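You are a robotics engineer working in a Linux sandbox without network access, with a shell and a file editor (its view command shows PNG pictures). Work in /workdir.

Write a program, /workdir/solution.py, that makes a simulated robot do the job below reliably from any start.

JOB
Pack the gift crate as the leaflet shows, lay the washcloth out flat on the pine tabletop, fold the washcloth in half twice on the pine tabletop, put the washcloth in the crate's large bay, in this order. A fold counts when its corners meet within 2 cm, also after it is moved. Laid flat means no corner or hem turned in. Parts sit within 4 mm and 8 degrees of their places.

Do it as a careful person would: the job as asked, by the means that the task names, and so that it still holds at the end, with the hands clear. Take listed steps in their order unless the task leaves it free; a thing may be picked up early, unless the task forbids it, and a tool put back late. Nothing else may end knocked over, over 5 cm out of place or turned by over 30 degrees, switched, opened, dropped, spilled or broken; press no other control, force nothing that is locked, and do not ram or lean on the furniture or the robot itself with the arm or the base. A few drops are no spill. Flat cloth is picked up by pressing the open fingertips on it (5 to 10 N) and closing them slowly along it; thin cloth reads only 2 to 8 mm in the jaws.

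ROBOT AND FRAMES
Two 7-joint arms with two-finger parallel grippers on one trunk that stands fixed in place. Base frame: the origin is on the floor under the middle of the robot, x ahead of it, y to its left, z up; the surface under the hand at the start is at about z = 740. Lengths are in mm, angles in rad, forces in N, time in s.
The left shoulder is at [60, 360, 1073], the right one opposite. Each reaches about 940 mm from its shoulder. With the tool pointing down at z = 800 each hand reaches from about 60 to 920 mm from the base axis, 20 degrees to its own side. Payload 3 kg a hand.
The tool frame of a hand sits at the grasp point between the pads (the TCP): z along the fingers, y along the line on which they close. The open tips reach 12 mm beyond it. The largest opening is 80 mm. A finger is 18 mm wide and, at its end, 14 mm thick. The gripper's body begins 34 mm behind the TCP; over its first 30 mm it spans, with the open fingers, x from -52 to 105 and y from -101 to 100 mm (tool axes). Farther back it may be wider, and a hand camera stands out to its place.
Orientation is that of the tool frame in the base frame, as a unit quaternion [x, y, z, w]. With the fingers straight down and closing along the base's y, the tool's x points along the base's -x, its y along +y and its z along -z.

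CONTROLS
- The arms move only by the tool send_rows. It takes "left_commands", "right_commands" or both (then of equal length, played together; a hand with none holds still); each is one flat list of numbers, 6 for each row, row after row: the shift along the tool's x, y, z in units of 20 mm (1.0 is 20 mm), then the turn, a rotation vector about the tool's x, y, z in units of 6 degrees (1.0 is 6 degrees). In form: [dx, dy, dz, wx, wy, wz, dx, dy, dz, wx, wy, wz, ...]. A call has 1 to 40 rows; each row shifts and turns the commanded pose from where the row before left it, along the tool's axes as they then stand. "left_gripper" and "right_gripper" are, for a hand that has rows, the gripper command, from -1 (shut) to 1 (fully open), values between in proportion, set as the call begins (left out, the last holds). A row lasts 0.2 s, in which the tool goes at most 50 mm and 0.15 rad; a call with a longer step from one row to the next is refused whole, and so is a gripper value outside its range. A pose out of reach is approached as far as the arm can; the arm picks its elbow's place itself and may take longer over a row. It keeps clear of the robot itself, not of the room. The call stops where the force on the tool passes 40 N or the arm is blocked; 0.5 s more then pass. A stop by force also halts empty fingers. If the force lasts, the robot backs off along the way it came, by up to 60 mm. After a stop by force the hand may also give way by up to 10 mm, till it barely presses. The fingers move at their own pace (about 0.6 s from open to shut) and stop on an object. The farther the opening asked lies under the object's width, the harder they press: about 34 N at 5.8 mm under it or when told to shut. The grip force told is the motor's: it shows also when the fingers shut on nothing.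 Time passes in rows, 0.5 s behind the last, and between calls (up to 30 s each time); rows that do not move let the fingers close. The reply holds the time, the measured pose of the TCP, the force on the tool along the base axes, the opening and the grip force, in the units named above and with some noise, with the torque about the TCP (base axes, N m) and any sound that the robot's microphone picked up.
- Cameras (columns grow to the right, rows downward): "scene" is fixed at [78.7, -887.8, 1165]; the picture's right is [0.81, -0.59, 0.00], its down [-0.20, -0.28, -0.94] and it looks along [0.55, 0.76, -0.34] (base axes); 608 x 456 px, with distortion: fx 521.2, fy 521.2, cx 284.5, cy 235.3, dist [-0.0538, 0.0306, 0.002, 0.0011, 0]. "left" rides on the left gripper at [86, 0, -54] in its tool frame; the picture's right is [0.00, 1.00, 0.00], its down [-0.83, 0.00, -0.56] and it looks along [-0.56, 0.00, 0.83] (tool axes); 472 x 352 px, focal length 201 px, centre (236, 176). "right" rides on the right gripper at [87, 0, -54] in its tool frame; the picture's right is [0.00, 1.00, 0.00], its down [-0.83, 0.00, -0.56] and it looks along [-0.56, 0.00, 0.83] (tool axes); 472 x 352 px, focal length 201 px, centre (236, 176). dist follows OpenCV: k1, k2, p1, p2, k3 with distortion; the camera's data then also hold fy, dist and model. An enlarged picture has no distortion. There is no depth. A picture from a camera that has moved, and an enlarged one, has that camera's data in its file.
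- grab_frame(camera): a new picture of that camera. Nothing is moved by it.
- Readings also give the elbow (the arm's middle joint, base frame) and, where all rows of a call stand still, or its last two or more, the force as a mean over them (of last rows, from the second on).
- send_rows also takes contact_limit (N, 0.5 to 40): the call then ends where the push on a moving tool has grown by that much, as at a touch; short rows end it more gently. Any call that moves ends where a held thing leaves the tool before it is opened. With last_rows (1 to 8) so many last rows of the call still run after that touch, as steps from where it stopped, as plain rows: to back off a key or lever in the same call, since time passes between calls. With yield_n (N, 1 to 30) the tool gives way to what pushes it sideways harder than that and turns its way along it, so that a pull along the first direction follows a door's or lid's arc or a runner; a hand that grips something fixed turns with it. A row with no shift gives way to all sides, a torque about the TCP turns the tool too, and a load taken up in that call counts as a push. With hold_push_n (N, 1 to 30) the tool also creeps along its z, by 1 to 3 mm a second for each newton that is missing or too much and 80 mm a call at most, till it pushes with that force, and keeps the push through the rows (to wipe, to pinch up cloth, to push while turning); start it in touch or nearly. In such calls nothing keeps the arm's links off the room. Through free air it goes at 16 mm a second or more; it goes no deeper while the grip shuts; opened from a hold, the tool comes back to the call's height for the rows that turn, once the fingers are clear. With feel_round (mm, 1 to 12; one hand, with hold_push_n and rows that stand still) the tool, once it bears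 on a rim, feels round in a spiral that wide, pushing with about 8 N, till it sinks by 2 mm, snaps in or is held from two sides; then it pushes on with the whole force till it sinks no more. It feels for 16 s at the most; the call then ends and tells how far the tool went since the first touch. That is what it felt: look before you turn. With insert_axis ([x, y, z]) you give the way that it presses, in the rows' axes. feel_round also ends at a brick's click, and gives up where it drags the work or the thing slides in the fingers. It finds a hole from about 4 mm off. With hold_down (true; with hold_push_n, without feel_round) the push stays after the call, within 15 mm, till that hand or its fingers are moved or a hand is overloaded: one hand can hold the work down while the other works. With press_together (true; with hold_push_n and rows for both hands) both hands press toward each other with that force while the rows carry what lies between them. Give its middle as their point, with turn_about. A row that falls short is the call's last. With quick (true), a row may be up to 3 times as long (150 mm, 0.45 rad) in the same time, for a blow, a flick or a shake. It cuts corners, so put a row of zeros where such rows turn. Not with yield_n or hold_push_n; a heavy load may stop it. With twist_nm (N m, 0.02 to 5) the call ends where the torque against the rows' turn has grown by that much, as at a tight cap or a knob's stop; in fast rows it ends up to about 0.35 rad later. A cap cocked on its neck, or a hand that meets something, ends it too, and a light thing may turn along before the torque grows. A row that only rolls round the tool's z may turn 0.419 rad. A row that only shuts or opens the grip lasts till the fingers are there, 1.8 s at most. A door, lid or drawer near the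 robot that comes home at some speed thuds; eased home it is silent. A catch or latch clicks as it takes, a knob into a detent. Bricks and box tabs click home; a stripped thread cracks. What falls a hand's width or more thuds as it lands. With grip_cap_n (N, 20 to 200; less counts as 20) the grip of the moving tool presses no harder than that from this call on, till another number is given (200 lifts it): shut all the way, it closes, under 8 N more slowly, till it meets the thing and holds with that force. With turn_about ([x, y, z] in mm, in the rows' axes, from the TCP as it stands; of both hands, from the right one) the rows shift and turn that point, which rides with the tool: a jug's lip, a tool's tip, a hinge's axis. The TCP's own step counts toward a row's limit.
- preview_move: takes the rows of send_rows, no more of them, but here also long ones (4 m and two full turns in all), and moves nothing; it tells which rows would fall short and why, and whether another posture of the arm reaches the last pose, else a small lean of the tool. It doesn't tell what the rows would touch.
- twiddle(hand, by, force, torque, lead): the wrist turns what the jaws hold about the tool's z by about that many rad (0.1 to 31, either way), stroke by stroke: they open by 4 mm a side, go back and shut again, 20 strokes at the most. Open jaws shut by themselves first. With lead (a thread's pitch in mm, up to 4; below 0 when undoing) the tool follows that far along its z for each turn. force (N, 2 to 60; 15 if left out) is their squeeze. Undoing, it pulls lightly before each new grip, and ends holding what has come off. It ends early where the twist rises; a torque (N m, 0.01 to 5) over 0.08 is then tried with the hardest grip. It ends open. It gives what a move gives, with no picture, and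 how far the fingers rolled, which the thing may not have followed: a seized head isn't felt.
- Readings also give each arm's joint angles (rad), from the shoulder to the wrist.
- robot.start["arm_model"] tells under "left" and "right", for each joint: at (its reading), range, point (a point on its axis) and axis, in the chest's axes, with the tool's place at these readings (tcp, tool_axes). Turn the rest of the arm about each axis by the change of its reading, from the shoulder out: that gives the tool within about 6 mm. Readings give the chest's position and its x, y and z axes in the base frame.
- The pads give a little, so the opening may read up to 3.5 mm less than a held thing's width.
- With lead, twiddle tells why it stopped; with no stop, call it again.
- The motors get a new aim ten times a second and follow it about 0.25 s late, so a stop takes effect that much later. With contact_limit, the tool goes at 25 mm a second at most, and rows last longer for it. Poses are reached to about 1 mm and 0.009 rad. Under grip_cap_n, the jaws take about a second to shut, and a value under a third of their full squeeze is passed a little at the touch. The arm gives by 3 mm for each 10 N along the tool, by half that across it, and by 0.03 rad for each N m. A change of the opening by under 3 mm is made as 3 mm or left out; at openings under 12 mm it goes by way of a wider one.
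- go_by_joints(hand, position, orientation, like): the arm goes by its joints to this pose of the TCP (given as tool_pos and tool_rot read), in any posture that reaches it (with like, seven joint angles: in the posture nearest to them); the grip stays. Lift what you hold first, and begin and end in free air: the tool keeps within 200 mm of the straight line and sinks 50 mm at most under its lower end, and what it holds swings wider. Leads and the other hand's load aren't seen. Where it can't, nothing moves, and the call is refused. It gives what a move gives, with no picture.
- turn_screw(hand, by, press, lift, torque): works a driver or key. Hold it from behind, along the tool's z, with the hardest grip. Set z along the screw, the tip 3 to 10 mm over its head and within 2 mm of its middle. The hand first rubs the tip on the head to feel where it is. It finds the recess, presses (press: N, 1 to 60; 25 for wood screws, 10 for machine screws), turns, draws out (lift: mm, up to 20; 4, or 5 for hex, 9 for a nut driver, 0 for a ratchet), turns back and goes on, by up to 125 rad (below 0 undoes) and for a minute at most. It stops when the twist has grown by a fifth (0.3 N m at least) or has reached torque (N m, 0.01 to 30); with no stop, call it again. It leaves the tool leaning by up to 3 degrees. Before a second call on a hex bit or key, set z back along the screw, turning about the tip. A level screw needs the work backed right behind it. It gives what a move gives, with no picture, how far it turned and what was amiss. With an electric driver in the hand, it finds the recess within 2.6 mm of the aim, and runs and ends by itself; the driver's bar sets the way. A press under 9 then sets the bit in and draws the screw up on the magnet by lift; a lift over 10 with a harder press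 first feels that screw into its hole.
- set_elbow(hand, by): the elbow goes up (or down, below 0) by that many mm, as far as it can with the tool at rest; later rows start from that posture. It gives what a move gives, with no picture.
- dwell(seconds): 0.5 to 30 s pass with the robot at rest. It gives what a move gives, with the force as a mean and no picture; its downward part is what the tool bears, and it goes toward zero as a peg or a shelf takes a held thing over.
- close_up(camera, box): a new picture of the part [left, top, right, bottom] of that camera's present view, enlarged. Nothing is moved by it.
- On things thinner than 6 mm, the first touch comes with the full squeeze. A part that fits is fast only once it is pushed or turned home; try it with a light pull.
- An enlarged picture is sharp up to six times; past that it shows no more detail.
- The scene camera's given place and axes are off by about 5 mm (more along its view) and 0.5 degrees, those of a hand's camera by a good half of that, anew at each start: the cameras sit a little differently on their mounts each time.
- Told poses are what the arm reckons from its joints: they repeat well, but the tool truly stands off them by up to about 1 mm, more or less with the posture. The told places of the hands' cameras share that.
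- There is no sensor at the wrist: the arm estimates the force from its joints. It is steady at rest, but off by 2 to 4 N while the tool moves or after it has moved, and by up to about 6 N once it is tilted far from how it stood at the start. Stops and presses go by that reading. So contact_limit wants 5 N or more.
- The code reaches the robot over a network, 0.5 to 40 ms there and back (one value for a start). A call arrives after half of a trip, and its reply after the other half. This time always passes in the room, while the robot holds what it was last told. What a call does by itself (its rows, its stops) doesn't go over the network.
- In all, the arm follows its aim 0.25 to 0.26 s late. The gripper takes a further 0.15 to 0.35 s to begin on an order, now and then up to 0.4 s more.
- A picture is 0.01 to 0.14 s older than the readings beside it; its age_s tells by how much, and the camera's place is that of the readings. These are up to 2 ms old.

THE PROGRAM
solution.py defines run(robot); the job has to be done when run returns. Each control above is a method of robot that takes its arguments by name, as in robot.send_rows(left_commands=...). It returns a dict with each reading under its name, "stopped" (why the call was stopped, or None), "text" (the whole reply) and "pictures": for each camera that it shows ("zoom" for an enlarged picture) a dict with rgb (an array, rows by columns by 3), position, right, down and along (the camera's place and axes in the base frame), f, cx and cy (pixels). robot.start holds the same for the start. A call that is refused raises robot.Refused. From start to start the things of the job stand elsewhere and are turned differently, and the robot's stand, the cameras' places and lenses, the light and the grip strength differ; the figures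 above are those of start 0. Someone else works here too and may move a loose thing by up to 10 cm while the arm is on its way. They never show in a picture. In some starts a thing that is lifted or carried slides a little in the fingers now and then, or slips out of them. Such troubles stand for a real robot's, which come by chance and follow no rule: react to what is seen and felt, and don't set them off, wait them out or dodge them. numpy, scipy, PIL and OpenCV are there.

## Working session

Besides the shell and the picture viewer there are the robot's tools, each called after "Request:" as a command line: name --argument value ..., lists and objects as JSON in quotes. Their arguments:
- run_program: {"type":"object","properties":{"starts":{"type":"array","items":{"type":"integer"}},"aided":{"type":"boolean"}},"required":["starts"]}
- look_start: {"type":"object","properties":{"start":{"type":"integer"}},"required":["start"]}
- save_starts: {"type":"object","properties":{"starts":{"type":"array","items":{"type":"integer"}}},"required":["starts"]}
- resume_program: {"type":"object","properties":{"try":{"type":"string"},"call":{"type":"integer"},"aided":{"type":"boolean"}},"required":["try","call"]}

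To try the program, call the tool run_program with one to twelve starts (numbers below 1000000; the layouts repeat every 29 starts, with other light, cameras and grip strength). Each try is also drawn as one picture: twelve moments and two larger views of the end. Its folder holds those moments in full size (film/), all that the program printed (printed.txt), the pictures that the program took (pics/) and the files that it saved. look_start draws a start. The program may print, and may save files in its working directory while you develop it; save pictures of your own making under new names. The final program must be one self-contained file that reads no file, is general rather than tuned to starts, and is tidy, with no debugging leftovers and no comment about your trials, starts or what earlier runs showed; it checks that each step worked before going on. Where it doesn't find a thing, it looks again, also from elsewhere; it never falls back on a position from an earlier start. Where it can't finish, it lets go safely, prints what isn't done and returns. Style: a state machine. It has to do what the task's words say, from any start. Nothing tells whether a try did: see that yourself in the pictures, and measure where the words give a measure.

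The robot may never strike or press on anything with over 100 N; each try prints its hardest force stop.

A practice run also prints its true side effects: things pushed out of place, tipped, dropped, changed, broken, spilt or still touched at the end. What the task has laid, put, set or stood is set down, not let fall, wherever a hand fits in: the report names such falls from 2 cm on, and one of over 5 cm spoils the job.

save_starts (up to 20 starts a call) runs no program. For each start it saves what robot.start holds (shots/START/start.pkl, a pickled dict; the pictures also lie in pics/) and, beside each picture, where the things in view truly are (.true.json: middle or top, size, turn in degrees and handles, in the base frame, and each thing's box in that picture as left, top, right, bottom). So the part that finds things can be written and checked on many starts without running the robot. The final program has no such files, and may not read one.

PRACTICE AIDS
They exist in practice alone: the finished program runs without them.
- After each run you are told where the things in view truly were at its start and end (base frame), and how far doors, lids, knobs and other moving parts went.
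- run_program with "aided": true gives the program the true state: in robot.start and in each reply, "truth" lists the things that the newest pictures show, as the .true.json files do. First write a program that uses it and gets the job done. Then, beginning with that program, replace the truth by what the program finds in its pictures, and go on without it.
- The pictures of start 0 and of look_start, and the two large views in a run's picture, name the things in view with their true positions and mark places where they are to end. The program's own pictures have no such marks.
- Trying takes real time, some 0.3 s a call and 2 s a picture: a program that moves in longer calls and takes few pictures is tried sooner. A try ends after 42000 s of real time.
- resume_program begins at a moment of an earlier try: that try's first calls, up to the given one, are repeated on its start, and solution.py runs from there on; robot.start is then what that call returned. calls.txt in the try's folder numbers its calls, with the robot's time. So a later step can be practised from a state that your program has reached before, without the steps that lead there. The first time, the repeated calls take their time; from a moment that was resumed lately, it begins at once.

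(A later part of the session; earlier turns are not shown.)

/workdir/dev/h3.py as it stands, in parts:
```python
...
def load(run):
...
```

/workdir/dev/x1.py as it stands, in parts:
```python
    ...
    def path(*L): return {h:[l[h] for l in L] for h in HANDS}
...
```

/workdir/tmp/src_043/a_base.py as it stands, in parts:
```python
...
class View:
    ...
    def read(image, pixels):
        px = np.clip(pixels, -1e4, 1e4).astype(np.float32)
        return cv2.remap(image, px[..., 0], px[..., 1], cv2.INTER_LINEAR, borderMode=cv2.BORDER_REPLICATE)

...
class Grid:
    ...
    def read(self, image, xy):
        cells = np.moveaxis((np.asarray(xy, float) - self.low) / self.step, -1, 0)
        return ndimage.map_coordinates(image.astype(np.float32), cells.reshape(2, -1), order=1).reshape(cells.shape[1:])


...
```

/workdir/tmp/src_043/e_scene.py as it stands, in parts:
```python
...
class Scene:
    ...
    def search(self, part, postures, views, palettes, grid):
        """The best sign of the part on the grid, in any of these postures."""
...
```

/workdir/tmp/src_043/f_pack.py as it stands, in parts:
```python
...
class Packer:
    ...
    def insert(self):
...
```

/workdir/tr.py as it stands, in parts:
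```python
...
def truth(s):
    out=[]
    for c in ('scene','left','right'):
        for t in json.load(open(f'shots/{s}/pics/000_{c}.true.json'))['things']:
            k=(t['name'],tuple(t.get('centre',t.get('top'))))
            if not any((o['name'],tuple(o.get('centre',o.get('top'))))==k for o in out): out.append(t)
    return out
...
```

View /workdir/tmp/a.png

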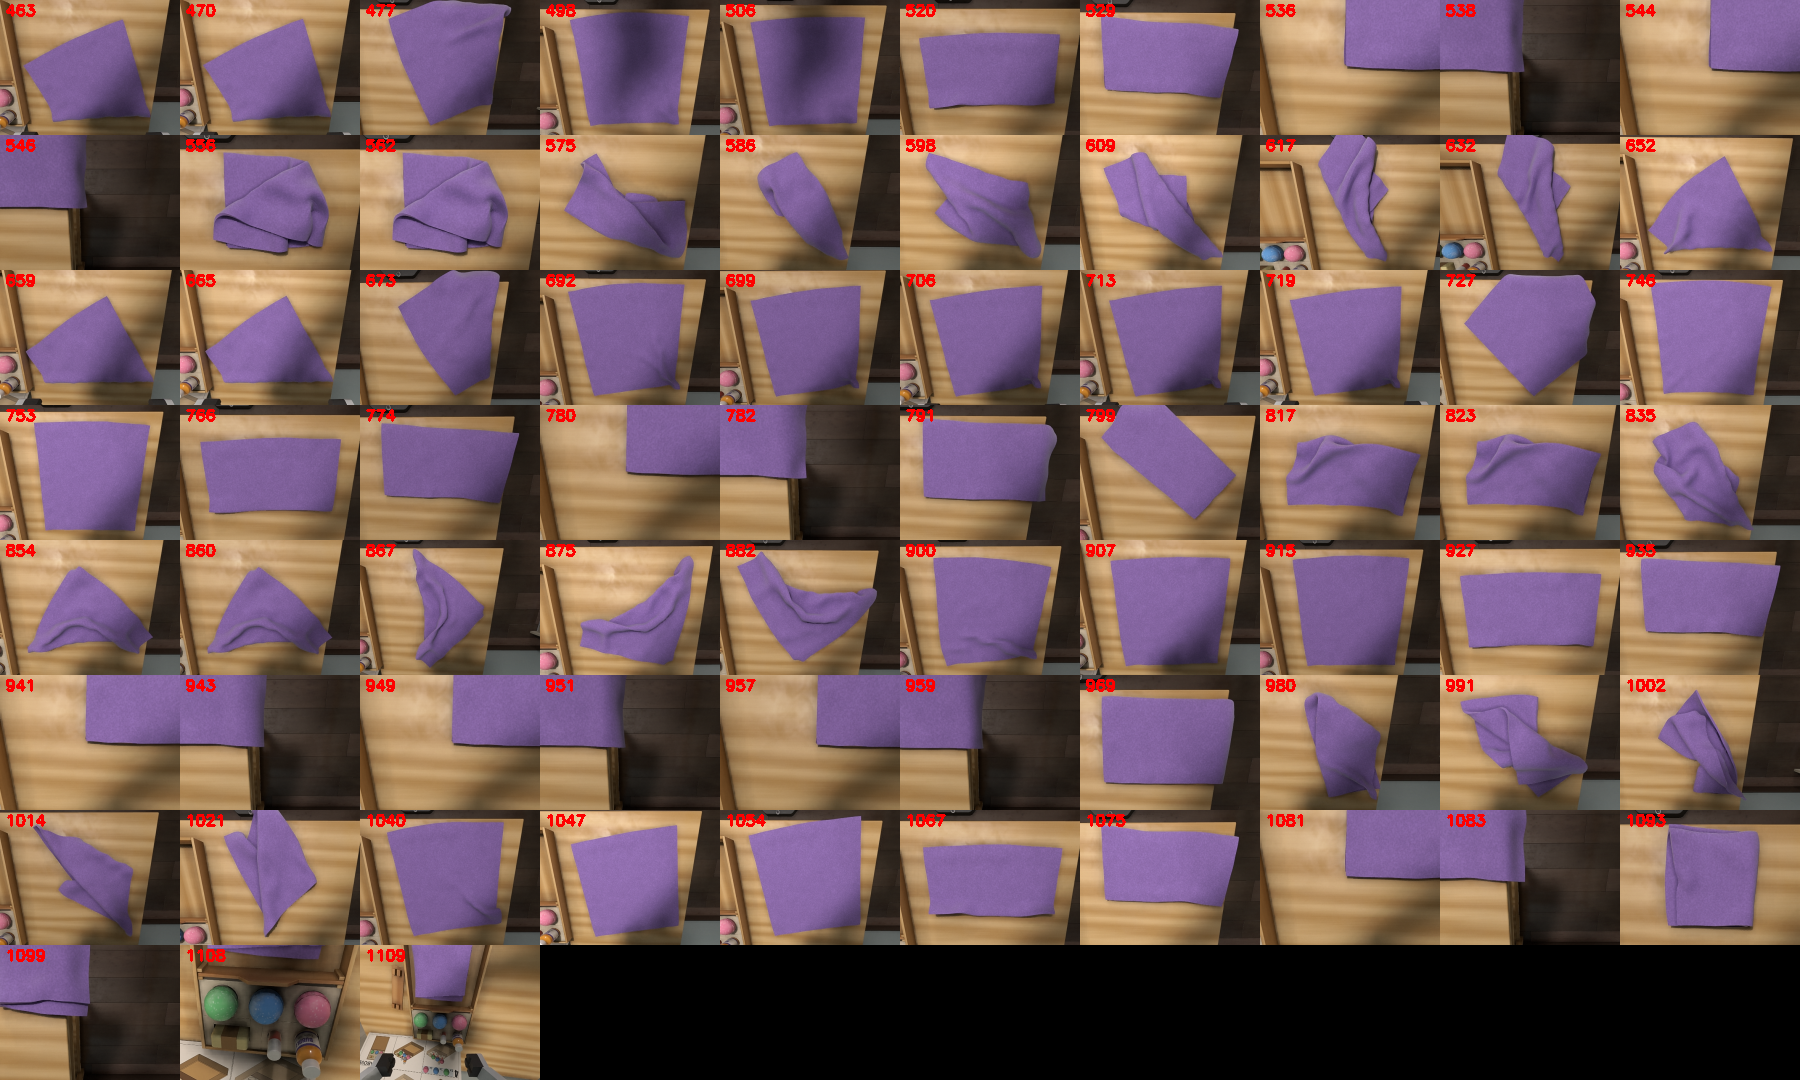

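```bash
cd /workdir && grep -n "def corner_at" -A16 src/h_cloth.py; cat runs/044_start345/pics/241_zoom.json | cut -c1-400; python3 - <<'E'
import glob,re,numpy as np,pickle,sys
sys.path.insert(0,'dev')
from tr import truth
E=[]
for f in sorted(glob.glob('runs/0[234]*/printed.txt')):
    m=re.search(r'BOUNDS \[(.*)\]',open(f).read())
    if not m: continue
    n=int(f.split('start')[1].split('/')[0]); v=np.array(m[1].split(),float)
    c=np.array([t for t in truth(n%29) if t['name']=="crate's large bay"][0]['top'][:2])+[64.5+92,65]
    E.append((round(v[2]-c[1]-425,1),f[5:17]))
print(len(E),np.percentile([e for e,_ in E],(0,2,10,50,90,98,100))); print(sorted(E)[:5],sorted(E)[-5:])
E
```

```text
76:    def corner_at(self, xy, height):
77-        """Measure a corner that is about here from straight above."""
78-        self.look_from(xy, 190)
79-        corner = self.outline(np.subtract(xy, 110), np.add(xy, 110), height).corner_near(xy)
80-        if corner is None or np.linalg.norm(corner.tip - xy) > 40:
81-            raise Trouble("the washcloth's corner is not where it should be")
82-        return corner.tip
83-
84-    def slide(self, start, end, yaw=0.0, turn=0.0, gap=80, height=21.0, push=7, rows=4):
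85-        """Press on the cloth with the left fingertips and slide it over the table."""
86-        pose = self.stance("left", start, height, yaw, level=True) or Pose(at(start, height), yaw)
87-        self.approach({"left": pose}, gap)
88-        self.arms.wait("left", rows, hold_push_n=push)
89-        self.drag(end, yaw + turn, push)
90-
91-    def drag(self, end, yaw, push):
92-        """Move the left fingertips, which press on the cloth, to this place and yaw."""
{"position": [662.0, 460.7, 1003.9], "right": [-0.0024, 1.0, 0.0005], "down": [0.9403, 0.0021, 0.3402], "along": [0.3402, 0.0013, -0.9403], "f": 370.3, "cx": 238.8, "cy": 324.4, "age_s": 0.039}
161 [ 2.8   3.92  4.2   5.3   6.8   7.7  10.6 ]
[(np.float64(2.8), '032_start275'), (np.float64(3.8), '022_start131'), (np.float64(3.8), '033_start305'), (np.float64(3.9), '032_start276'), (np.float64(4.0), '020_start124')] [(np.float64(7.7), '020_start118'), (np.float64(7.7), '024_start236'), (np.float64(7.7), '025_start236'), (np.float64(7.8), '030_start256'), (np.float64(10.6), '032_start284')]
```

```bash
cd /workdir && python3 - <<'E'
import glob,json,numpy as np,sys
sys.path.insert(0,'dev')
from tr import truth
for d in sorted(glob.glob('runs/04[034]_*')):
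    n=int(d.split('start')[1]); c=np.array([t for t in truth(n%29) if t['name']=="crate's large bay"][0]['top'][:2])+[64.5,0]
    P=[(int(f.split('/')[-1].split('_')[0]),json.load(open(f))) for f in glob.glob(d+'/pics/*_zoom.json')]
    P=[j['position'] for k,j in sorted(P,key=lambda a:a[0]) if k>150 and abs(j['position'][2]-1004)<4 and abs(j['right'][1])>.99 and j['position'][1]>c[1]+480]
    print(n,round(P[0][1]-c[1]-495-28,1) if P else None,len(P),end=' | ')
E
grep -n "def look_from" -A8 src/h_cloth.py; ls runs/044_start345/pics | grep png | head -32 | tr '\n' ' '
```

```text
302 0.8 1 | 303 1.7 1 | 306 0.0 1 | 307 0.9 1 | 310 1.9 1 | 311 -1.0 1 | 312 2.9 1 | 313 2.9 1 | 314 0.5 1 | 316 2.0 1 | 319 1.8 2 | 320 2.1 1 | 321 3.0 1 | 322 1.3 1 | 323 -1.2 1 | 324 1.6 2 | 325 0.0 1 | 326 2.2 1 | 327 -1.0 1 | 328 0.9 1 | 329 1.9 1 | 330 0.9 1 | 331 -1.0 1 | 332 -1.1 1 | 333 1.6 1 | 334 -1.3 1 | 335 -0.4 1 | 336 3.3 1 | 337 -1.1 1 | 339 -0.6 1 | 340 0.5 1 | 341 2.8 1 | 342 2.6 1 | 343 1.4 1 | 344 -1.6 1 | 345 13.8 9 | 51:    def look_from(self, xy, height):
52-        """Put the left hand's camera straight above the place."""
53-        now, pose = self.arms.pose("left"), Pose(at(xy, height), 0, (-14, 0))
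54-        pose = pose.shifted(-(pose.rot @ CAMERA)[:2])
55-        pose = leaned_to_reach("left", pose.shifted((max(0.0, 420 - pose.pos[0]), 0)))
56-        self.lead({"left": [now.raised_to(max(130.0, self.arms.height("left"))), pose]}, gap=80, rest=1)
57-        self.arms.relax("left")
58-
59-    def outline(self, low, high, height=3.0):
000_left.png 000_right.png 000_scene.png 004_right.png 005_left.png 008_zoom.png 010_zoom.png 013_zoom.png 015_zoom.png 018_zoom.png 020_zoom.png 023_zoom.png 025_zoom.png 029_zoom.png 032_zoom.png 034_zoom.png 037_zoom.png 039_zoom.png 042_zoom.png 044_zoom.png 046_zoom.png 049_zoom.png 055_zoom.png 067_zoom.png 074_zoom.png 081_zoom.png 088_zoom.png 095_zoom.png 1001_left.png 1002_zoom.png 1013_left.png 1014_zoom.png 
```

```bash
cd /workdir && ls && cmp solution.py tmp/sol_043.py && echo same && wc -l src/* && grep -n "def " src/e_scene.py
```

```text
build.sh
dev
mont.py
pics
runs
shots
show.py
solution.py
src
start0
tmp
tr.py
same
   317 src/a_base.py
   222 src/b_see.py
   470 src/c_things.py
   101 src/d_plan.py
   244 src/e_scene.py
   245 src/f_pack.py
   149 src/g_shape.py
   416 src/h_cloth.py
   168 src/i_job.py
  2332 total
14:    def __init__(self, arms):
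22:    def loose(self, but=None):
26:    def fixtures(self):
30:    def bodies(self, but=None):
33:    def screens(self, hand, but=None):
38:    def travel(self, hand, goal, load=(), **options):
50:    def park(self, hand):
55:    def viewpoint(self, hand, target, turn, distance, pitch):
60:    def view_of(self, hand, points, turn, distance, pitch=0.0, aside=(0.0, 0.0)):
67:    def find_crate(self, attempt):
82:    def calibrate(self, hand):
99:    def find_bounds(self, views):
105:        def edge(low, high, axis, sign, colour="pine", slant=None):
126:    def sight_left_edge(self):
135:    def sight_crate(self, hand, reach=4.0, load=()):
143:    def floors(self, grid, part):
155:    def free_spots(self, part, in_bay=False, count=8):
168:    def nearer_hand(self, xy):
171:    def survey(self, beside=-245.0):
180:    def search(self, part, postures, views, palettes, grid):
191:    def find_parts(self):
214:    def examine(self, part):
228:    def examine_ball(self, ball, hand, area, views):
230:        def slant(stance):
```

```bash
cd /workdir && cat src/e_scene.py
```

```text
# ---------------------------------------------------------------- what is known of the table

Sign = collections.namedtuple("Sign", "sure weight spot posture")       # of a part; from 1 on it is beyond doubt


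class Scene:
    """What has been seen so far, and the moves that keep clear of it."""
    REST_POSES = {"left": Pose(at((450, 380), 320), 0, (-14, 0)), "right": Pose(at((420, -560), 300), 20)}
    LOOKOUTS = (620, -120), (690, -20), (540, -220), (690, -260), (540, 20)
    CLOSE = 190.0       # from how far a close look is taken

    def __init__(self, arms):
        self.arms, self.parts = arms, leaflet_parts()
        self.crate = Crate(self.parts)
        self.table = self.leaflet = None
        self.rest = []      # on which the divider stood
        self.white = {hand: np.zeros(3) for hand in HANDS}
        self.calibrated = set()

    def loose(self, but=None):
        return [part for part in self.parts
                if not part.packed and part.spot is not None and but not in (part, part.posture)]

    def fixtures(self):
        found = [body for body in (self.table, self.leaflet, *self.rest) if body]
        return found if self.crate.spot is None else found + self.crate.solids() + self.crate.contents()

    def bodies(self, but=None):
        return self.fixtures() + [solid for part in self.loose(but) for solid in part.posture.solids(part.spot)]

    def screens(self, hand, but=None):
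        """What may hide an edge from a hand's camera."""
        return ([Gripper(self.arms.pose(hand), self.arms.gap(hand))] + self.crate.contents(but)
                + [solid for part in self.loose(but) for solid in part.posture.solids(part.spot)])

    def travel(self, hand, goal, load=(), **options):
        """Take a hand, and the points of its load, to a pose over everything that is in the way."""
        skin = np.vstack([Gripper.skin(round(self.arms.gap(hand))), np.reshape(load, (-1, 3))])
        bodies = self.bodies(but=options.pop("but", None))
        for _ in range(4):      # the arm may fall a little short on the way and still reach the goal
            way = route(self.arms.pose(hand), goal, skin, bodies) if bodies else [goal]
            stopped = self.arms.move({hand: way}, **options)
            if stopped != "out of reach":
                break
        if stopped:
            raise Trouble(f"the {hand} hand was stopped on its way: {stopped}")

    def park(self, hand):
        if np.linalg.norm(self.arms.pose(hand).pos - self.REST_POSES[hand].pos) > 20:
            self.travel(hand, self.REST_POSES[hand])
            self.arms.relax(hand)

    def viewpoint(self, hand, target, turn, distance, pitch):
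        """The pose from which to look at the target; `turn` is the hand's yaw from the direction of its arm."""
        yaw = bearing(target - SHOULDER[hand]) + (turn if hand == "right" else -turn)
        return viewing_pose(hand, target, yaw, distance, pitch)

    def view_of(self, hand, points, turn, distance, pitch=0.0, aside=(0.0, 0.0)):
        """Go and take a picture of the points."""
        self.park(other(hand))
        self.travel(hand, self.viewpoint(hand, np.mean(points, 0) + np.r_[aside, 0.0], turn, distance, pitch),
                    gap=80, rest=1)
        return self.arms.look(hand, points)

    def find_crate(self, attempt):
        """Look over the table from one place after another until the insert shows; once known, it does not go far."""
        grid = Grid((330, -480), (960, 380), 2.0)
        near = not self.calibrated or np.linalg.norm(grid.xy - self.crate.spot[:2], axis=-1) < 140
        self.park("left")
        for xy in np.roll(self.LOOKOUTS, -attempt, 0):
            self.travel("right", Pose(at(xy, 340)), gap=80)
            self.arms.relax("right")
            view = self.arms.look("right")
            spot = self.crate.find(view, grid, near)
            if spot is not None:
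                self.crate.spot = spot
                return view
        raise Trouble("the crate is nowhere to be seen")

    def calibrate(self, hand):
        """Learn how the hand's camera sits on its mount, and what white looks like to it."""
        views, screens = [], []
        for turn, distance, aside in ((-30, 220, (-30, 50)), (0, 200, (0, -110)), (90, 220, (-110, 0)),
                                      (180, 200, (-20, 60)), (180, 220, (-30, -100))):
            aside = np.multiply(aside, (1, 1 if hand == "right" else -1))
            views.append(self.view_of(hand, self.crate.insert_hull(), turn, distance, aside=aside))
            screens.append(self.screens(hand))
        spot, mount, share = self.crate.calibrate(views, screens)
        if share < 0.6:
            raise Trouble("the pictures of the crate do not agree")
        seam = placed(strokes([(98, -85, Crate.INSERT), (98, 85, Crate.INSERT)]), spot)
        insert = np.median([view.sample(seam, tones(view)).reshape(-1, 3) for view in views], (0, 1))
        self.white[hand] = insert * [0, 1, 1] + [0.0, -0.05, 0.1]       # the insert is a little warmer than white
        self.crate.spot, self.arms.mount[hand] = spot, mount
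        self.calibrated.add(hand)

    def find_bounds(self, views):
        """The table's edges and the leaflet, from where the pine ends."""
        x, y = self.crate.spot[:2]
        views = views + [self.view_of("right", rectangle((x + 110, y + 20), (200, 200), TABLE_Z), 75, 320)]
        palettes = [colours(view, self.white["right"]) for view in views]

        def edge(low, high, axis, sign, colour="pine", slant=None):
            grid = Grid(low, high, 2.0)
            points = grid.level(0.0)
            if slant:
                points[..., 2] += (points[..., 0] - slant) / Leaflet.SLANT
            shown = mosaic(views, [np.ones_like(palette[colour]) for palette in palettes], points)
            share = mosaic(views, [palette[colour] for palette in palettes], points).sum(1 - axis)
            seen = shown.sum(1 - axis) > 10
            places = np.moveaxis(grid.xy, axis, 0)[seen, 0, axis]
            place, rise = border(places, sign * share[seen] / shown.sum(1 - axis)[seen]) if seen.any() else (0, 0)
            if rise < 0.15:
                raise Trouble("an edge of the table or the leaflet does not show")
            return place

        near = edge((x - 350, y - 300), (x - 120, y + 400), 0, 1)
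        right = edge((near + 20, y - 520), (near + 330, y - 200), 1, 1)
        left = edge((near + 20, y + 300), (near + 450, y + 650), 1, -1)
        foot = edge((x + 90, right + 50), (x + 330, right + 230), 0, -1)
        end = edge((foot + 25, right + 300), (foot + 70, right + 600), 1, -1, "white", foot)
        self.table, self.leaflet = Table(near, right, left), Leaflet(foot, end)

    def sight_left_edge(self):
        """Measure the table's left edge closely, since the fingers will work right beside it."""
        self.park("left")
        line = strokes([at((self.table.near + ahead, self.table.left), -2.0) for ahead in (20, 380)], 10.0)
        view = self.arms.look("left", line[:, 0], 20.0)
        shift, _ = fit_outline([(view, tones(view), line)], lambda trial, _, own: own + (0, trial[0], 0),
                               [0.0], (10, 4, 2), 10.0)
        self.table.left += shift[0]

    def sight_crate(self, hand, reach=4.0, load=()):
        """Measure the crate anew from where the hand is; returns whether it stands within `reach` of where it stood."""
        view = self.arms.look(hand, self.crate.insert_hull())
        spot, share = self.crate.measure(view, lambda part: self.screens(hand, but=part) + list(load), reach)
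        if share > 0.45:
            self.crate.spot = spot
        return share > 0.45

    def floors(self, grid, part):
        """The heights at which a loose part may stand, each with where on the grid."""
        points = grid.level(0.0)
        own = own_frame(points, self.crate.spot)[..., :2]
        beside = self.table.holds(grid.xy) & (box_distance(own, Crate.HALF) > 5) & (self.leaflet.distance(points) > 0)
        if isinstance(part, Divider):
            return [(part.REST, beside), (Crate.INSERT + 3, box_distance(own - (96, 0), (45, 70)) < 0)]
        sunk = np.any([box_distance(own - middle, half, rounding) < 9 - min(part.half)
                       for middle, half, rounding in self.crate.pockets()], 0)
        return [(0.0, beside), (Crate.FLOOR, box_distance(own - Crate.BAY, Crate.BAY_HALF) < -5), (part.seat[3], sunk),
                (Crate.INSERT, (box_distance(own - (98, 0), (60, 98)) < 0) & ~sunk)]

    def free_spots(self, part, in_bay=False, count=8):
        """Spots in the large bay, or on the table to the crate's right, that are far from everything but the part."""
        table, bay = self.table, placed(np.r_[Crate.BAY, 0.0], self.crate.spot)[:2]
        grid = Grid(bay - 50, bay + 51, 10.0) if in_bay else Grid(
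            (table.near + 60, table.right + 60), (self.leaflet.foot, self.crate.spot[1] - Crate.HALF[1]), 10.0)
        room = clearance(grid.level(10.0), [body for body in self.bodies(but=part) if body is not table])
        spots = []
        while len(spots) < count and room.max() > 38:
            xy = grid.xy.reshape(-1, 2)[np.argmax(room)]
            room[np.linalg.norm(grid.xy - xy, axis=-1) < 45] = 0
            spots.append(np.r_[xy, self.crate.spot[2], Crate.FLOOR * in_bay])
        return spots

    def nearer_hand(self, xy):
        return "left" if xy[1] > self.crate.spot[1] + Crate.HALF[1] else "right"

    def survey(self, beside=-245.0):
        """Two pictures of the table to one side of the crate, what colours they show, and the grid that they cover."""
        middle = self.crate.spot[:2] + (-20, beside)
        hand = self.nearer_hand(middle)
        area = np.vstack([rectangle(middle, (215, 135), TABLE_Z + up) for up in (0, 50)])
        views = [self.view_of(hand, area, 80 * (beside < 0), 340, -15, (aside, 0)) for aside in (60, -70)]
        palettes = [colours(view, self.white[hand]) for view in views]
        return views, palettes, Grid(middle - (290, 200), middle + (290, 200), 2.0)

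    def search(self, part, postures, views, palettes, grid):
        """The best sign of the part on the grid, in any of these postures."""
        far = 0.0 if part.spot is None else np.linalg.norm(grid.xy - part.spot[:2], axis=-1)
        signs = [Sign(0.0, 0.0, None, part)]
        for posture, (floor, allowed) in itertools.product(postures, self.floors(grid, part)):
            score, spot = posture.find(views, palettes, grid, floor, allowed * (1 - 0.35 * ramp(far, 110, 150)))
            if score > 0.6:
                spot, share = posture.measure(views, spot)
                signs.append(Sign(min(score, share / posture.sure_share), score * share, spot, posture))
        return max(signs, key=lambda sign: sign.weight)

    def find_parts(self):
        """Look for the loose parts to the crate's right, in it and to its left, till all are found beyond doubt."""
        best = {part: Sign(0.0, 0.0, None, part) for part in self.parts if not part.packed}
        last = next(iter(best)).spot
        for beside in sorted((-245.0, 0.0, 240.0),
                             key=lambda y: y if last is None else abs(self.crate.spot[1] + y - last[1])):
            pictures = self.survey(beside)
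            for part in [part for part in best if best[part].sure < 1]:
                sign = self.search(part, [part] if part.spot is None else part.postures(), *pictures)
                best[part] = max(best[part], sign, key=lambda sign: sign.sure)
            if all(sign.sure >= 1 for sign in best.values()):
                break
        for part, sign in best.items():
            if sign.sure < 0.6:
                raise Trouble(f"the {part.name} is nowhere to be seen")
            part.upset |= part.spot is not None and np.linalg.norm((sign.spot - part.spot)[:2]) > 6
            if part.upset or part.spot is None:
                part.spot, part.posture = sign.spot, sign.posture
        for part in best:
            if part.upset and not isinstance(part, Divider):
                self.examine(part)
            part.upset = False

    def examine(self, part):
        """Look closely at a part that may have fallen over, to learn how it stands or lies."""
        hand, reach = self.nearer_hand(part.spot), part.posture.radius + 12
        area = np.vstack([placed(rectangle((0, 0), (reach, reach), up), part.spot) for up in (0, part.posture.height)])
        views = [self.view_of(hand, area, turn, self.CLOSE, pitch) for turn, pitch in ((170, 0), (60, 25), (0, 0))]
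        palettes = [colours(view, self.white[hand]) for view in views]
        grid = Grid(part.spot[:2] - reach - 20, part.spot[:2] + reach + 20, 2.0)
        sign = self.search(part, part.postures(), views, palettes, grid)
        if sign.sure < 0.6:
            raise Trouble(f"the {part.name} does not show from near by")
        part.spot, part.posture = sign.spot, sign.posture
        if isinstance(part, Ball):
            self.examine_ball(part, hand, area, views)

    def examine_ball(self, ball, hand, area, views):
        """Its band tells its axis, and seen along the band its flat foot shows in the outline."""
        def slant(stance):
            pose = self.viewpoint(hand, area.mean(0), stance[0], self.CLOSE, stance[1])
            free = clearance(pose.place(Gripper.skin(80)), self.bodies()).min() > 14 and reach_left(hand, pose) > 0
            return abs(unit(pose.place(CAMERA) - middle) @ axis) if free else 1.0

        middle = placed(UP * ball.DOME, ball.spot)
        middle, _ = ball.fit_body(views, middle, ball.band_axis(views, middle))
        axis = ball.band_axis(views, middle)
        if axis[2] < np.cos(np.radians(ball.steady)):
            turn, pitch = min(itertools.product(range(-90, 181, 15), (0, 10, 20, 30)), key=slant)
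            side = self.view_of(hand, area, turn, self.CLOSE, pitch)
            axis = max((axis, -axis), key=lambda way: ball.fit_body([side], middle, way)[1])
            middle, _ = ball.fit_body(views + [side], middle, axis)
            ball.posture = ToppledBall(ball, np.degrees(np.arccos(axis[2])))
            ball.spot = np.r_[middle[:2], bearing(axis), ball.spot[3]]
```

```bash
cd /workdir && cat src/h_cloth.py
```

```text
# ---------------------------------------------------------------- handling the washcloth

class Cloth:
    """The ways of looking at the washcloth, pushing it about and taking hold of it."""
    LEANS = sorted(itertools.product(range(-45, 46, 5), repeat=2), key=np.linalg.norm)
    SIGNS = {"right": -1, "left": 1}

    def __init__(self, scene):
        self.scene, self.arms, self.crate = scene, scene.arms, scene.crate
        skin = Gripper.skin(66)
        self.body, self.fingers = skin[skin[:, 2] <= -34], skin[skin[:, 2] > -34]

    @property
    def table(self):
        return self.scene.table

    def is_clear(self, pose):
        """Whether the hand's body is clear of everything, and its open fingers of the crate."""
        return (clearance(pose.place(self.body), self.scene.bodies()).min() > 7
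                and clearance(pose.place(self.fingers), self.crate.solids()).min() > 3)

    def stance(self, hand, xy, height, yaw, level=False):
        """The most upright pose in reach that keeps the hand clear, or None; `level` keeps both tips as high."""
        poses = (Pose(at(xy, height), yaw, heading(yaw) * pitch + heading(yaw + 90) * roll)
                 for pitch, roll in self.LEANS if not (level and roll))
        return next((pose for pose in poses if reach_left(hand, pose) >= 0 and self.is_clear(pose)), None)

    def lead(self, paths, **options):
        """Move the hands along their paths, all the way."""
        if any(pose is None for path in paths.values() for pose in path):
            raise Trouble("the washcloth is out of reach")
        stopped = self.arms.move(paths, **options)
        if stopped:
            raise Trouble(f"a move with the washcloth fell short: {stopped}")

    def approach(self, poses, gap):
        """Bring the hands over everything and down to these poses."""
        skin, bodies = Gripper.skin(80), self.scene.bodies()

        def way(hand, pose):
            now = self.arms.pose(hand).raised_to(max(100.0, self.arms.height(hand)))
            return [now] + route(now, pose.raised_to(100), skin, bodies) + [pose.raised_to(68)]

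        self.lead({hand: way(hand, pose) if pose else [None] for hand, pose in poses.items()}, gap=gap)
        self.arms.move(poses, step=20, contact_limit=15)
        if any(self.arms.pose(hand).pos[2] > pose.pos[2] + 18 for hand, pose in poses.items()):
            raise Trouble("a hand did not get down to the washcloth")

    def look_from(self, xy, height):
        """Put the left hand's camera straight above the place."""
        now, pose = self.arms.pose("left"), Pose(at(xy, height), 0, (-14, 0))
        pose = pose.shifted(-(pose.rot @ CAMERA)[:2])
        pose = leaned_to_reach("left", pose.shifted((max(0.0, 420 - pose.pos[0]), 0)))
        self.lead({"left": [now.raised_to(max(130.0, self.arms.height("left"))), pose]}, gap=80, rest=1)
        self.arms.relax("left")

    def outline(self, low, high, height=3.0):
        view = self.arms.look("left", rectangle((low + high) / 2, (high - low) / 2, TABLE_Z + height))
        return Shape(view, self.scene.white["left"], Grid(low, high, np.max(high - low) / 450), height)

    def survey(self, height=3.0):
        """Find the washcloth, from more than one place if need be, and take its outline from above."""
        table, trouble = self.table, None
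        grid = Grid((table.near - 80, table.right), (table.near + 620, table.left + 80), 2.0)
        for ahead, aside in ((140, 200), (300, 200), (140, 480)):
            self.look_from((table.near + ahead, table.left - aside), 320)
            try:
                line = Shape(self.arms.look("left"), self.scene.white["left"], grid, height).line
                return self.outline(line.min(0) - 25, line.max(0) + 25, height)
            except Trouble as unseen:
                trouble = unseen
        raise trouble

    def corner_at(self, xy, height):
        """Measure a corner that is about here from straight above."""
        self.look_from(xy, 190)
        corner = self.outline(np.subtract(xy, 110), np.add(xy, 110), height).corner_near(xy)
        if corner is None or np.linalg.norm(corner.tip - xy) > 40:
            raise Trouble("the washcloth's corner is not where it should be")
        return corner.tip

    def slide(self, start, end, yaw=0.0, turn=0.0, gap=80, height=21.0, push=7, rows=4):
        """Press on the cloth with the left fingertips and slide it over the table."""
        pose = self.stance("left", start, height, yaw, level=True) or Pose(at(start, height), yaw)
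        self.approach({"left": pose}, gap)
        self.arms.wait("left", rows, hold_push_n=push)
        self.drag(end, yaw + turn, push)

    def drag(self, end, yaw, push):
        """Move the left fingertips, which press on the cloth, to this place and yaw."""
        pose = self.arms.pose("left")
        lean = heading(yaw) * (pose.lean @ heading(pose.yaw))
        self.lead({"left": [Pose(np.r_[end, pose.pos[2]], yaw, lean)]}, step=14, hold_push_n=push)

    def pinch(self, poses, gap, push, rows=4):
        """Press the open fingertips down and close them on the cloth."""
        self.approach(poses, gap)
        self.arms.wait(list(poses), rows, hold_push_n=push)
        self.arms.shut(list(poses), 0, 200, hold_push_n=push)
        self.check_hold(poses)

    def holds(self, hand, least=1.0):
        return least < self.arms.gap(hand) < 27

    def check_hold(self, hands, least=1.0):
        for hand in hands:
            if not self.holds(hand, least):
                raise Trouble(f"the {hand} hand has no proper hold of the washcloth")

    def grip_faces(self, x, layers):
        """Take what hangs over the table's left edge between the left jaws, one above and one below."""
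        grip = Pose(at((x, self.table.left + TIP + 5), 2.0 * layers), 0, (0, -90))
        beside = grip.shifted((0, 34))
        while reach_left("left", beside) < 0 and beside.pos[0] > x - 100:
            beside = beside.shifted((-10, 0))
        over = Pose(beside.pos + (0, -10, 150), 0, (0, -45))
        self.lead({"left": [over, beside.shifted(UP * 60), beside, grip.shifted((0, 10))]},
                  step=[46, 46, 30, 20], gap=80)
        if self.arms.move({"left": grip}, step=5, contact_limit=9):
            self.arms.move({"left": self.arms.pose("left").shifted((0, 5))})
        self.arms.shut("left", 0, 200)
        self.check_hold(["left"], 2.5 * layers - 1.3)

    def withdraw(self, hands):
        """Open the hands and take them clear."""
        self.arms.wait(hands, 2, gap=60)
        back = {hand: self.arms.pose(hand).shifted(-30 * self.arms.pose(hand).rot[:, 2]) for hand in hands}
        self.arms.move({hand: [pose, pose.raised_to(max(160.0, pose.pos[2] - TABLE_Z))] for hand, pose in back.items()})
        if "right" in hands:
            self.scene.park("right")
        elif self.holds("right"):
            self.arms.move({"left": self.arms.pose("left").shifted((0, 120))})

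    def let_go(self):
        """Lower what the hands still hold onto the table, and take them clear."""
        holding = [hand for hand in HANDS if self.holds(hand) and self.arms.height(hand) > 70]
        if len(holding) < 2:
            self.withdraw([hand for hand in HANDS if hand not in holding])
        if holding:
            aside = 0.0 if "right" in holding else self.table.left - 200 - self.arms.pose("left").pos[1]
            over = {hand: self.arms.pose(hand).raised_to(max(250.0, self.arms.height(hand))) for hand in holding}
            ahead = max(self.table.near + 150, 560.0)
            self.arms.move({hand: [pose, pose.shifted((0, aside)),
                                   self.stance(hand, (ahead, pose.pos[1] + aside), 55, pose.yaw) or pose.raised_to(70)]
                            for hand, pose in over.items()}, step=25)
            self.withdraw(holding)


class Folder(Cloth):
    """The steps that lay the washcloth flat, fold it twice and put it in the bay."""
    INSET = 28.0        # from a corner's tip to the pinch
    GRIP_FROM_CORNER = 60.0
    STRIP_OVERHANG, PACKET_OVERHANG = 28.0, 31.0    # beyond the table's left edge, for a grip on the faces
    FARTHEST = 830.0    # the x that the left hand reaches on the table
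    STRIP_PRESS = dict(gap=68, height=26.0, push=9, rows=6)
    PACKET_PRESS = dict(gap=68, height=35.0, push=11, rows=8)      # firm enough that the four layers slide as one
    FLIP_SHIFT = 4.0    # toward the hems, since the layers fan the other way as they are stowed
    # The ways of the grip in the second fold and into the bay: (to the left, height, lean to the left).
    FLIP = ((122, 45, -75), (80, 92, -50), (25, 150, -10), (-45, 190, 25), (-100, 222, 38), (-100, 223, 38),
            (-50, 175, 30), (10, 138, 10), (-75, 100, 12), (-116, 58, 14), (-126, 42, 20), (-131, 35, 28))
    STOW = ((-115, 195, -45), (-110, 160, -45), (-50, 120, -45), (5, 95, -45), (30, 72, -45), (42, 57, -45))

    def __init__(self, scene):
        super().__init__(scene)
        self.laid_ends = None   # where the hands last left what they took for a hem; None while it lies in a heap
        self.twist = 0.0        # how far the packet has still to be turned before it is stowed

    def crate_side(self):
        return placed(rectangle((0, 0), Crate.HALF, 0.0), self.crate.spot)[:, 1].max()

    def lane(self):
        """The line along which both hands lay the cloth down: as far from the crate as the right hand reaches."""
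        far = max(self.table.near, 370) + SIDE
        lanes = self.table.left - np.arange(175.0, 206.0, 10.0)
        return next((y for y in lanes if self.stance("right", (far, y - 120), 25, 90)), lanes[-1])

    def abreast(self, stops, lane, span, yaws):
        """Paths for the two hands, side by side through the stops (x, height)."""
        return {hand: [self.stance(hand, (x, lane + sign * span / 2), height, yaws[hand]) for x, height in stops]
                for hand, sign in self.SIGNS.items()}

    def farthest(self, x, y, height, yaw):
        """The largest x up to the given one that the right hand reaches."""
        return next((x - back for back in range(0, 200, 10) if self.stance("right", (x - back, y), height, yaw)), x)

    def release(self, hands, gap, sweep):
        self.arms.wait(hands, 2, gap=gap)
        poses = {hand: leaned_to_reach(hand, self.arms.pose(hand).shifted(sweep), 20) for hand in hands}
        dips = {hand: UP * 0.6 * gap * abs(pose.rot[2, 1]) for hand, pose in poses.items()}     # of the lower fingertip
        self.arms.move({hand: [self.arms.pose(hand).shifted(dips[hand] / 2), pose.shifted(dips[hand]),
                               pose.raised_to(160)]
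                        for hand, pose in poses.items()}, step=[15, 15, 40])
        self.scene.park("right")

    def corner_grip(self, hand, corner):
        """The pose that straddles a corner, and the yaw with which the hand then lays it down as a far corner."""
        liked, low_high = (100, -150)[hand == "left"], yaw_range(hand, corner.tip)
        for yaw in sorted(allowed_yaws(hand, corner.tip, corner.inward, 180), key=lambda yaw: abs(yaw - liked)):
            pose = self.stance(hand, corner.tip + self.INSET * heading(corner.inward), 18, yaw, level=True)
            last = yaw + wrap(-135 * self.SIGNS[hand] - corner.inward)
            if pose and low_high[0] < last < low_high[1]:
                return pose, last
        return None, None

    def shake_out(self, shape):
        """Let the cloth hang from its trailing tip and lay it down again, till it has hung from one corner alone."""
        begin = np.array([max(self.table.near + 60, 400), self.crate_side() + 90])
        end = np.array([min(begin[0] + 290, self.FARTHEST - 20), self.table.left - 50])
        held = shape.middle
        for _ in range(4):
            corners = sorted((corner for corner in shape.corners() if corner.tip[1] > self.crate_side() + 35),
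                             key=lambda corner: 12 * min(corner.flaw, 7.0) - np.linalg.norm(corner.tip - held))
            grips = [self.corner_grip("left", corner) for corner in corners]
            pose, yaw = next((grip for grip in grips if grip[0]), (self.stance("left", shape.middle, 36, -90), -90))
            self.pinch({"left": pose}, 66, 6, 12)
            path = [self.stance("left", begin + (end - begin) * share, height, yaw)
                    for share, height in ((0.3, 420), (0, 420), (0.8, 80), (1, 50))]
            self.lead({"left": [pose.raised_to(240)] + path}, step=[36, 36, 25, 28, 20])
            single, held = self.arms.gap("left") < 5, end
            self.release(["left"], 80, (8, 8, 25))
            shape = self.survey()
            if single and np.linalg.norm(shape.line - end, axis=1).max() > 1.1 * SIDE:
                break
        self.laid_ends = []
        return shape

    def is_handy(self, right, left, span, abreast):
        """Whether the ends lie so far apart, and so far abreast, and the right hand reaches its own."""
        apart = left.tip - right.tip
        return np.linalg.norm(apart) > span and apart[1] > abreast and self.corner_grip("right", right)[0] is not None

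    def offer_hem(self, shape):
        """Choose a hem and arrange it so that each hand can take one end; returns the ends."""
        heap, crumpled = self.laid_ends is None, shape.is_crumpled()
        right, left = shape.slack_hem() if heap else shape.taut_hem(self.laid_ends)
        ahead, aside, best_facing = (200, 180, -20) if crumpled else (110, 140, -45)
        middle = np.array([max(self.table.near + ahead, 450), self.table.left - aside])
        for _ in range(4):
            facing = wrap(bearing(left.tip - right.tip) - 90)
            if abs(facing + 30) <= 70 and (crumpled or self.is_handy(right, left, 240, 90)):
                break
            turn = np.clip(wrap(best_facing - facing), -100, 100)
            self.slide(shape.middle, middle, -turn / 2 - 45, turn)
            places = middle + ([right.tip, left.tip] - shape.middle) @ about_z(turn)[:2, :2].T
            shape = self.survey()
            right, left = shape.pair_near(places)
        if crumpled and not self.is_handy(right, left, 0.9 * SIDE, 110):
            handy = np.array([max(self.table.near + 50, 400), self.crate_side() + 76])
            yaw = min(allowed_yaws("left", right.tip, right.inward, 180), key=lambda yaw: abs(yaw + 60))
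            self.slide(right.tip + 26 * heading(right.inward), handy, yaw, -115 - yaw, gap=4)
            shape, tip = self.survey(), handy + self.INSET * heading(-115)
            if heap:
                right, left = shape.corner_near(tip), shape.corner_near(left.tip, 40)
            else:
                right, left = shape.pair_near(np.array([tip, tip + SIDE * unit(left.tip - tip)]))
        if not self.is_handy(right, left, 200, 30):
            raise Trouble("the hands cannot both get at the hem")
        return right, left

    def take_hem(self, shape):
        """Pinch both ends of a hem; returns the yaws with which the hands hold it across the table."""
        right, left = self.offer_hem(shape)
        right_pose, right_yaw = self.corner_grip("right", right)
        left_pose, left_yaw = self.corner_grip("left", left)
        if left_pose is None:
            self.laid_ends = [right.tip, left.tip]
        self.pinch({"left": left_pose}, 66, 5)
        aside = np.r_[15 * heading(bearing(left.tip - right.tip) + 100), 30]        # room for the other arm
        self.arms.move({"left": Pose(left_pose.pos + aside, left_pose.yaw, left_pose.lean + (0, -28))})
        self.pinch({"right": right_pose}, 64, 5)
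        return {"right": right_yaw, "left": left_yaw}

    def span(self):
        return np.linalg.norm(self.arms.pose("left").pos - self.arms.pose("right").pos)

    def spread(self, shape):
        """Lift the cloth by one hem till it hangs free, and lay it down moving away from the robot."""
        yaws, lane, near = self.take_hem(shape), self.lane(), self.table.near
        slack, taut = (self.abreast([(max(near + 60, 420), 335)], lane, span, yaws)
                       for span in (min(self.span(), SIDE - 70), SIDE - 45))
        self.lead({hand: [self.arms.pose(hand).raised_to(130)] + slack[hand] for hand in HANDS}, step=36)
        self.arms.move({hand: taut[hand][0] or slack[hand] for hand in HANDS}, step=4, contact_limit=8)
        self.check_hold(HANDS)
        span = self.span() - 4
        end = self.farthest(max(near, 410) + SIDE, lane - span / 2, 52, yaws["right"])
        begin = max(end - 350, near - 60, 360)
        stops = (begin, 325), (begin, 300), (begin + 40, 230), (end - 90, 75), (end - 20, 62), (end, 52)
        self.lead(self.abreast(stops, lane, span, yaws), step=[20, 8, 25, 25, 22, 15])
        self.laid_ends = [self.arms.pose(hand).pos[:2] for hand in self.SIGNS]
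        self.release(HANDS, 80, (10, 0, 25))

    def smooth(self):
        """Draw the cloth out by its far hem till it lies flat and wholly on the table; returns its outline."""
        shape = self.survey()
        for _ in range(3):
            if shape.is_crumpled() and shape.line[:, 0].min() > self.table.near + 5:
                break
            far, rolled = shape.quad()[1:3].mean(0), SIDE - shape.sides()[[0, 2]].min()
            ahead = max(np.clip(3 * rolled - 20, 25, 70), self.table.near + 20 + SIDE - far[0])
            aside = np.clip(0.0, self.crate_side() + 12 - shape.line[:, 1].min(),
                            self.table.left - 8 - shape.line[:, 1].max())
            self.slide(far - (45, 0), (min(far[0] + ahead - 45, self.FARTHEST), far[1] + aside))
            shape = self.survey()
            if shape.is_flat() and self.table.holds(shape.line).all() or not shape.is_open():
                break
        if shape.is_open():
            self.laid_ends = []
        return shape

    def fold_once(self, shape):
        """Lift the flat cloth by the ends of its middle line, so that the halves hang together, and lay it down."""
        tips, near = shape.tips(), self.table.near
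        halves = np.linalg.norm(tips[[1, 2]] - tips[[0, 3]], axis=1) / 2 + 2
        for _ in range(3):
            ends = [tips[far] + unit(tips[close] - tips[far]) * half
                    for (close, far), half in zip(((0, 1), (3, 2)), halves)]
            across = unit(ends[1] - ends[0])
            places = {"right": ends[0] + 36 * across, "left": ends[1] - 36 * across}
            yaws = {"right": bearing(across), "left": bearing(across) - 180}
            back = next((back for back in range(0, 140, 10)
                         if self.stance("right", places["right"] - (back, 0), 20, yaws["right"], level=True)), 140)
            if not back:
                break
            start = tips[[0, 3]].mean(0) + (max(45, near + back + 25 - tips[0, 0]), 0)
            self.slide(start, start - (back + 5, 0))
            tips = self.survey().tips()
        self.pinch({hand: self.stance(hand, places[hand], 20, yaws[hand], level=True) for hand in HANDS}, 46, 7)
        lane, span, yaws = self.lane(), np.linalg.norm(places["left"] - places["right"]), {"right": 90, "left": -90}
        end = self.farthest(max(near + 175, 590), lane - span / 2, 34, 90)
        begin = max(end - 230, near - 40, 365)
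        graze = (145, 118) if begin > near - 30 else (115, 95)
        stops = (begin, 165), (begin + 10, graze[0]), (begin + 90, graze[1]), (end - 35, 48), (end, 34)
        paths = self.abreast(stops, lane, span, yaws)
        self.lead({hand: [self.arms.pose(hand).raised_to(150), paths[hand][0]] for hand in HANDS}, step=22, rest=3)
        self.lead({hand: paths[hand][1:] for hand in HANDS}, step=18)
        self.release(HANDS, 40, (45, 0, 4))

    def hem_line(self):
        """The x at which the hems are to lie, so that the folded cloth is on the table and well in reach."""
        return max(self.table.near + 170, 565.0)

    def turn_strip(self, shape):
        """Turn the strip end for end, so that the slacker end of its upper layer takes the short way round the fold."""
        quad, lane = shape.quad(), self.table.left - 160
        turn = 270 - bearing(quad[3] - quad[0])
        self.slide(shape.middle, (self.hem_line() - 20, lane), -170, turn, **self.STRIP_PRESS)
        self.drag((self.hem_line() - SIDE / 4, lane), turn - 170, self.STRIP_PRESS["push"])

    def fold_twice(self, shape):
        """Take the strip's left end by its faces and turn it over onto the right end."""
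        _, right, left, _ = shape.tips()
        x, edge, half = self.hem_line(), self.table.left + self.STRIP_OVERHANG, np.linalg.norm(left - right) / 2
        for _ in range(3):
            skew = bearing(left - right) - 90
            self.slide(left - 65 * heading(skew) - 80 * heading(skew + 90), (x - 65, edge - 80),
                       skew - 90, -skew, 60, 26)
            right, left = self.corner_at((x, edge - 2 * half), 6.0), self.corner_at((x, edge), 0.0)
            if abs(left[1] - edge) < 8 and abs(left[0] - right[0]) < 15:
                break
        x = left[0] - self.GRIP_FROM_CORNER
        self.grip_faces(x, 2)
        shares = np.interp([aside for aside, _, _ in self.FLIP], (-122, 122), (1, 0))
        shift = right[0] - left[0] + self.FLIP_SHIFT
        path = [self.cleared(Pose(at((x + shift * share, right[1] + SIDE / 2 + aside), height), 0, (0, lean)))
                for share, (aside, height, lean) in zip(shares, self.FLIP)]
        self.lead({"left": path[:-3]}, step=20)
        self.lead({"left": path[-3:]}, step=11)     # slowly and upright, or the inner corner droops and is turned under
        self.arms.wait("left", gap=30)
        pose, self.twist = self.arms.pose("left"), 90.0
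        self.arms.move({"left": [self.cleared(pose.shifted((0, -25, 12))), Pose(pose.pos + (0, -25, 130))]},
                       step=[10, 40])

    def cleared(self, pose):
        """The pose, raised as far as the hand's body needs to pass the crate."""
        bodies = self.crate.solids() + self.crate.contents()
        while clearance(pose.place(self.body), bodies).min() < 2:
            pose = pose.shifted(UP * 3)
        return pose

    def stow(self, shape):
        """Turn the packet's open side over the table's edge, take it there, and draw it over the wall into the bay."""
        quad, edge = shape.quad(), self.table.left + self.PACKET_OVERHANG
        skew = bearing(quad[2] - quad[1]) - 90
        x, half = self.hem_line() + 5, SIDE / 4
        start = quad[1] + half * (heading(skew + 90) - heading(skew))
        self.slide(start, (x - half, edge - half), skew - 90, self.twist - skew, **self.PACKET_PRESS)
        self.twist = 0.0
        corner = self.corner_at((x, edge), 8.0)
        if abs(corner[1] - edge) > 7:
            self.slide(corner - half, (corner[0] - half, edge - half), 0, 0, **self.PACKET_PRESS)
            corner = self.corner_at((corner[0], edge), 8.0)
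        x = corner[0] - self.GRIP_FROM_CORNER
        self.grip_faces(x, 4)
        rise = [Pose(at((x, self.table.left + aside), height), 0, (0, lean))
                for aside, height, lean in ((10, 60, -85), (-20, 130, -75), (-100, 195, -70))]
        yaw, along = self.crate.spot[2], Crate.BAY[0] + half - self.GRIP_FROM_CORNER
        path = [Pose(placed((along, aside, height), self.crate.spot), yaw, heading(yaw + 90) * lean)
                for aside, height, lean in self.STOW]
        self.lead({"left": rise + path[:1]}, step=25, rest=3)
        self.lead({"left": path[1:]}, step=16)
        self.arms.wait("left", gap=30)
        pose, aside = self.arms.pose("left"), np.r_[heading(yaw + 90), 0]
        self.arms.move({"left": [pose.shifted(20 * aside + 14 * UP), pose.shifted(35 * aside + 45 * UP),
                                 Pose(pose.pos + 35 * aside + 130 * UP, 0, (-14, 0))]}, step=[10, 15, 40])

    def view_bay(self):
        bay = placed(np.r_[Crate.BAY, 0.0], self.crate.spot)[:2]
        self.look_from(bay, 260)
        self.scene.sight_crate("left", 7.0)
        return self.outline(bay - 170, bay + 170, 22.0)

    def in_bay(self, shape):
        own = own_frame(np.pad(shape.line, ((0, 0), (0, 1))), self.crate.spot)[:, :2]
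        return box_distance(own - Crate.BAY, Crate.BAY_HALF).max() < 4
```

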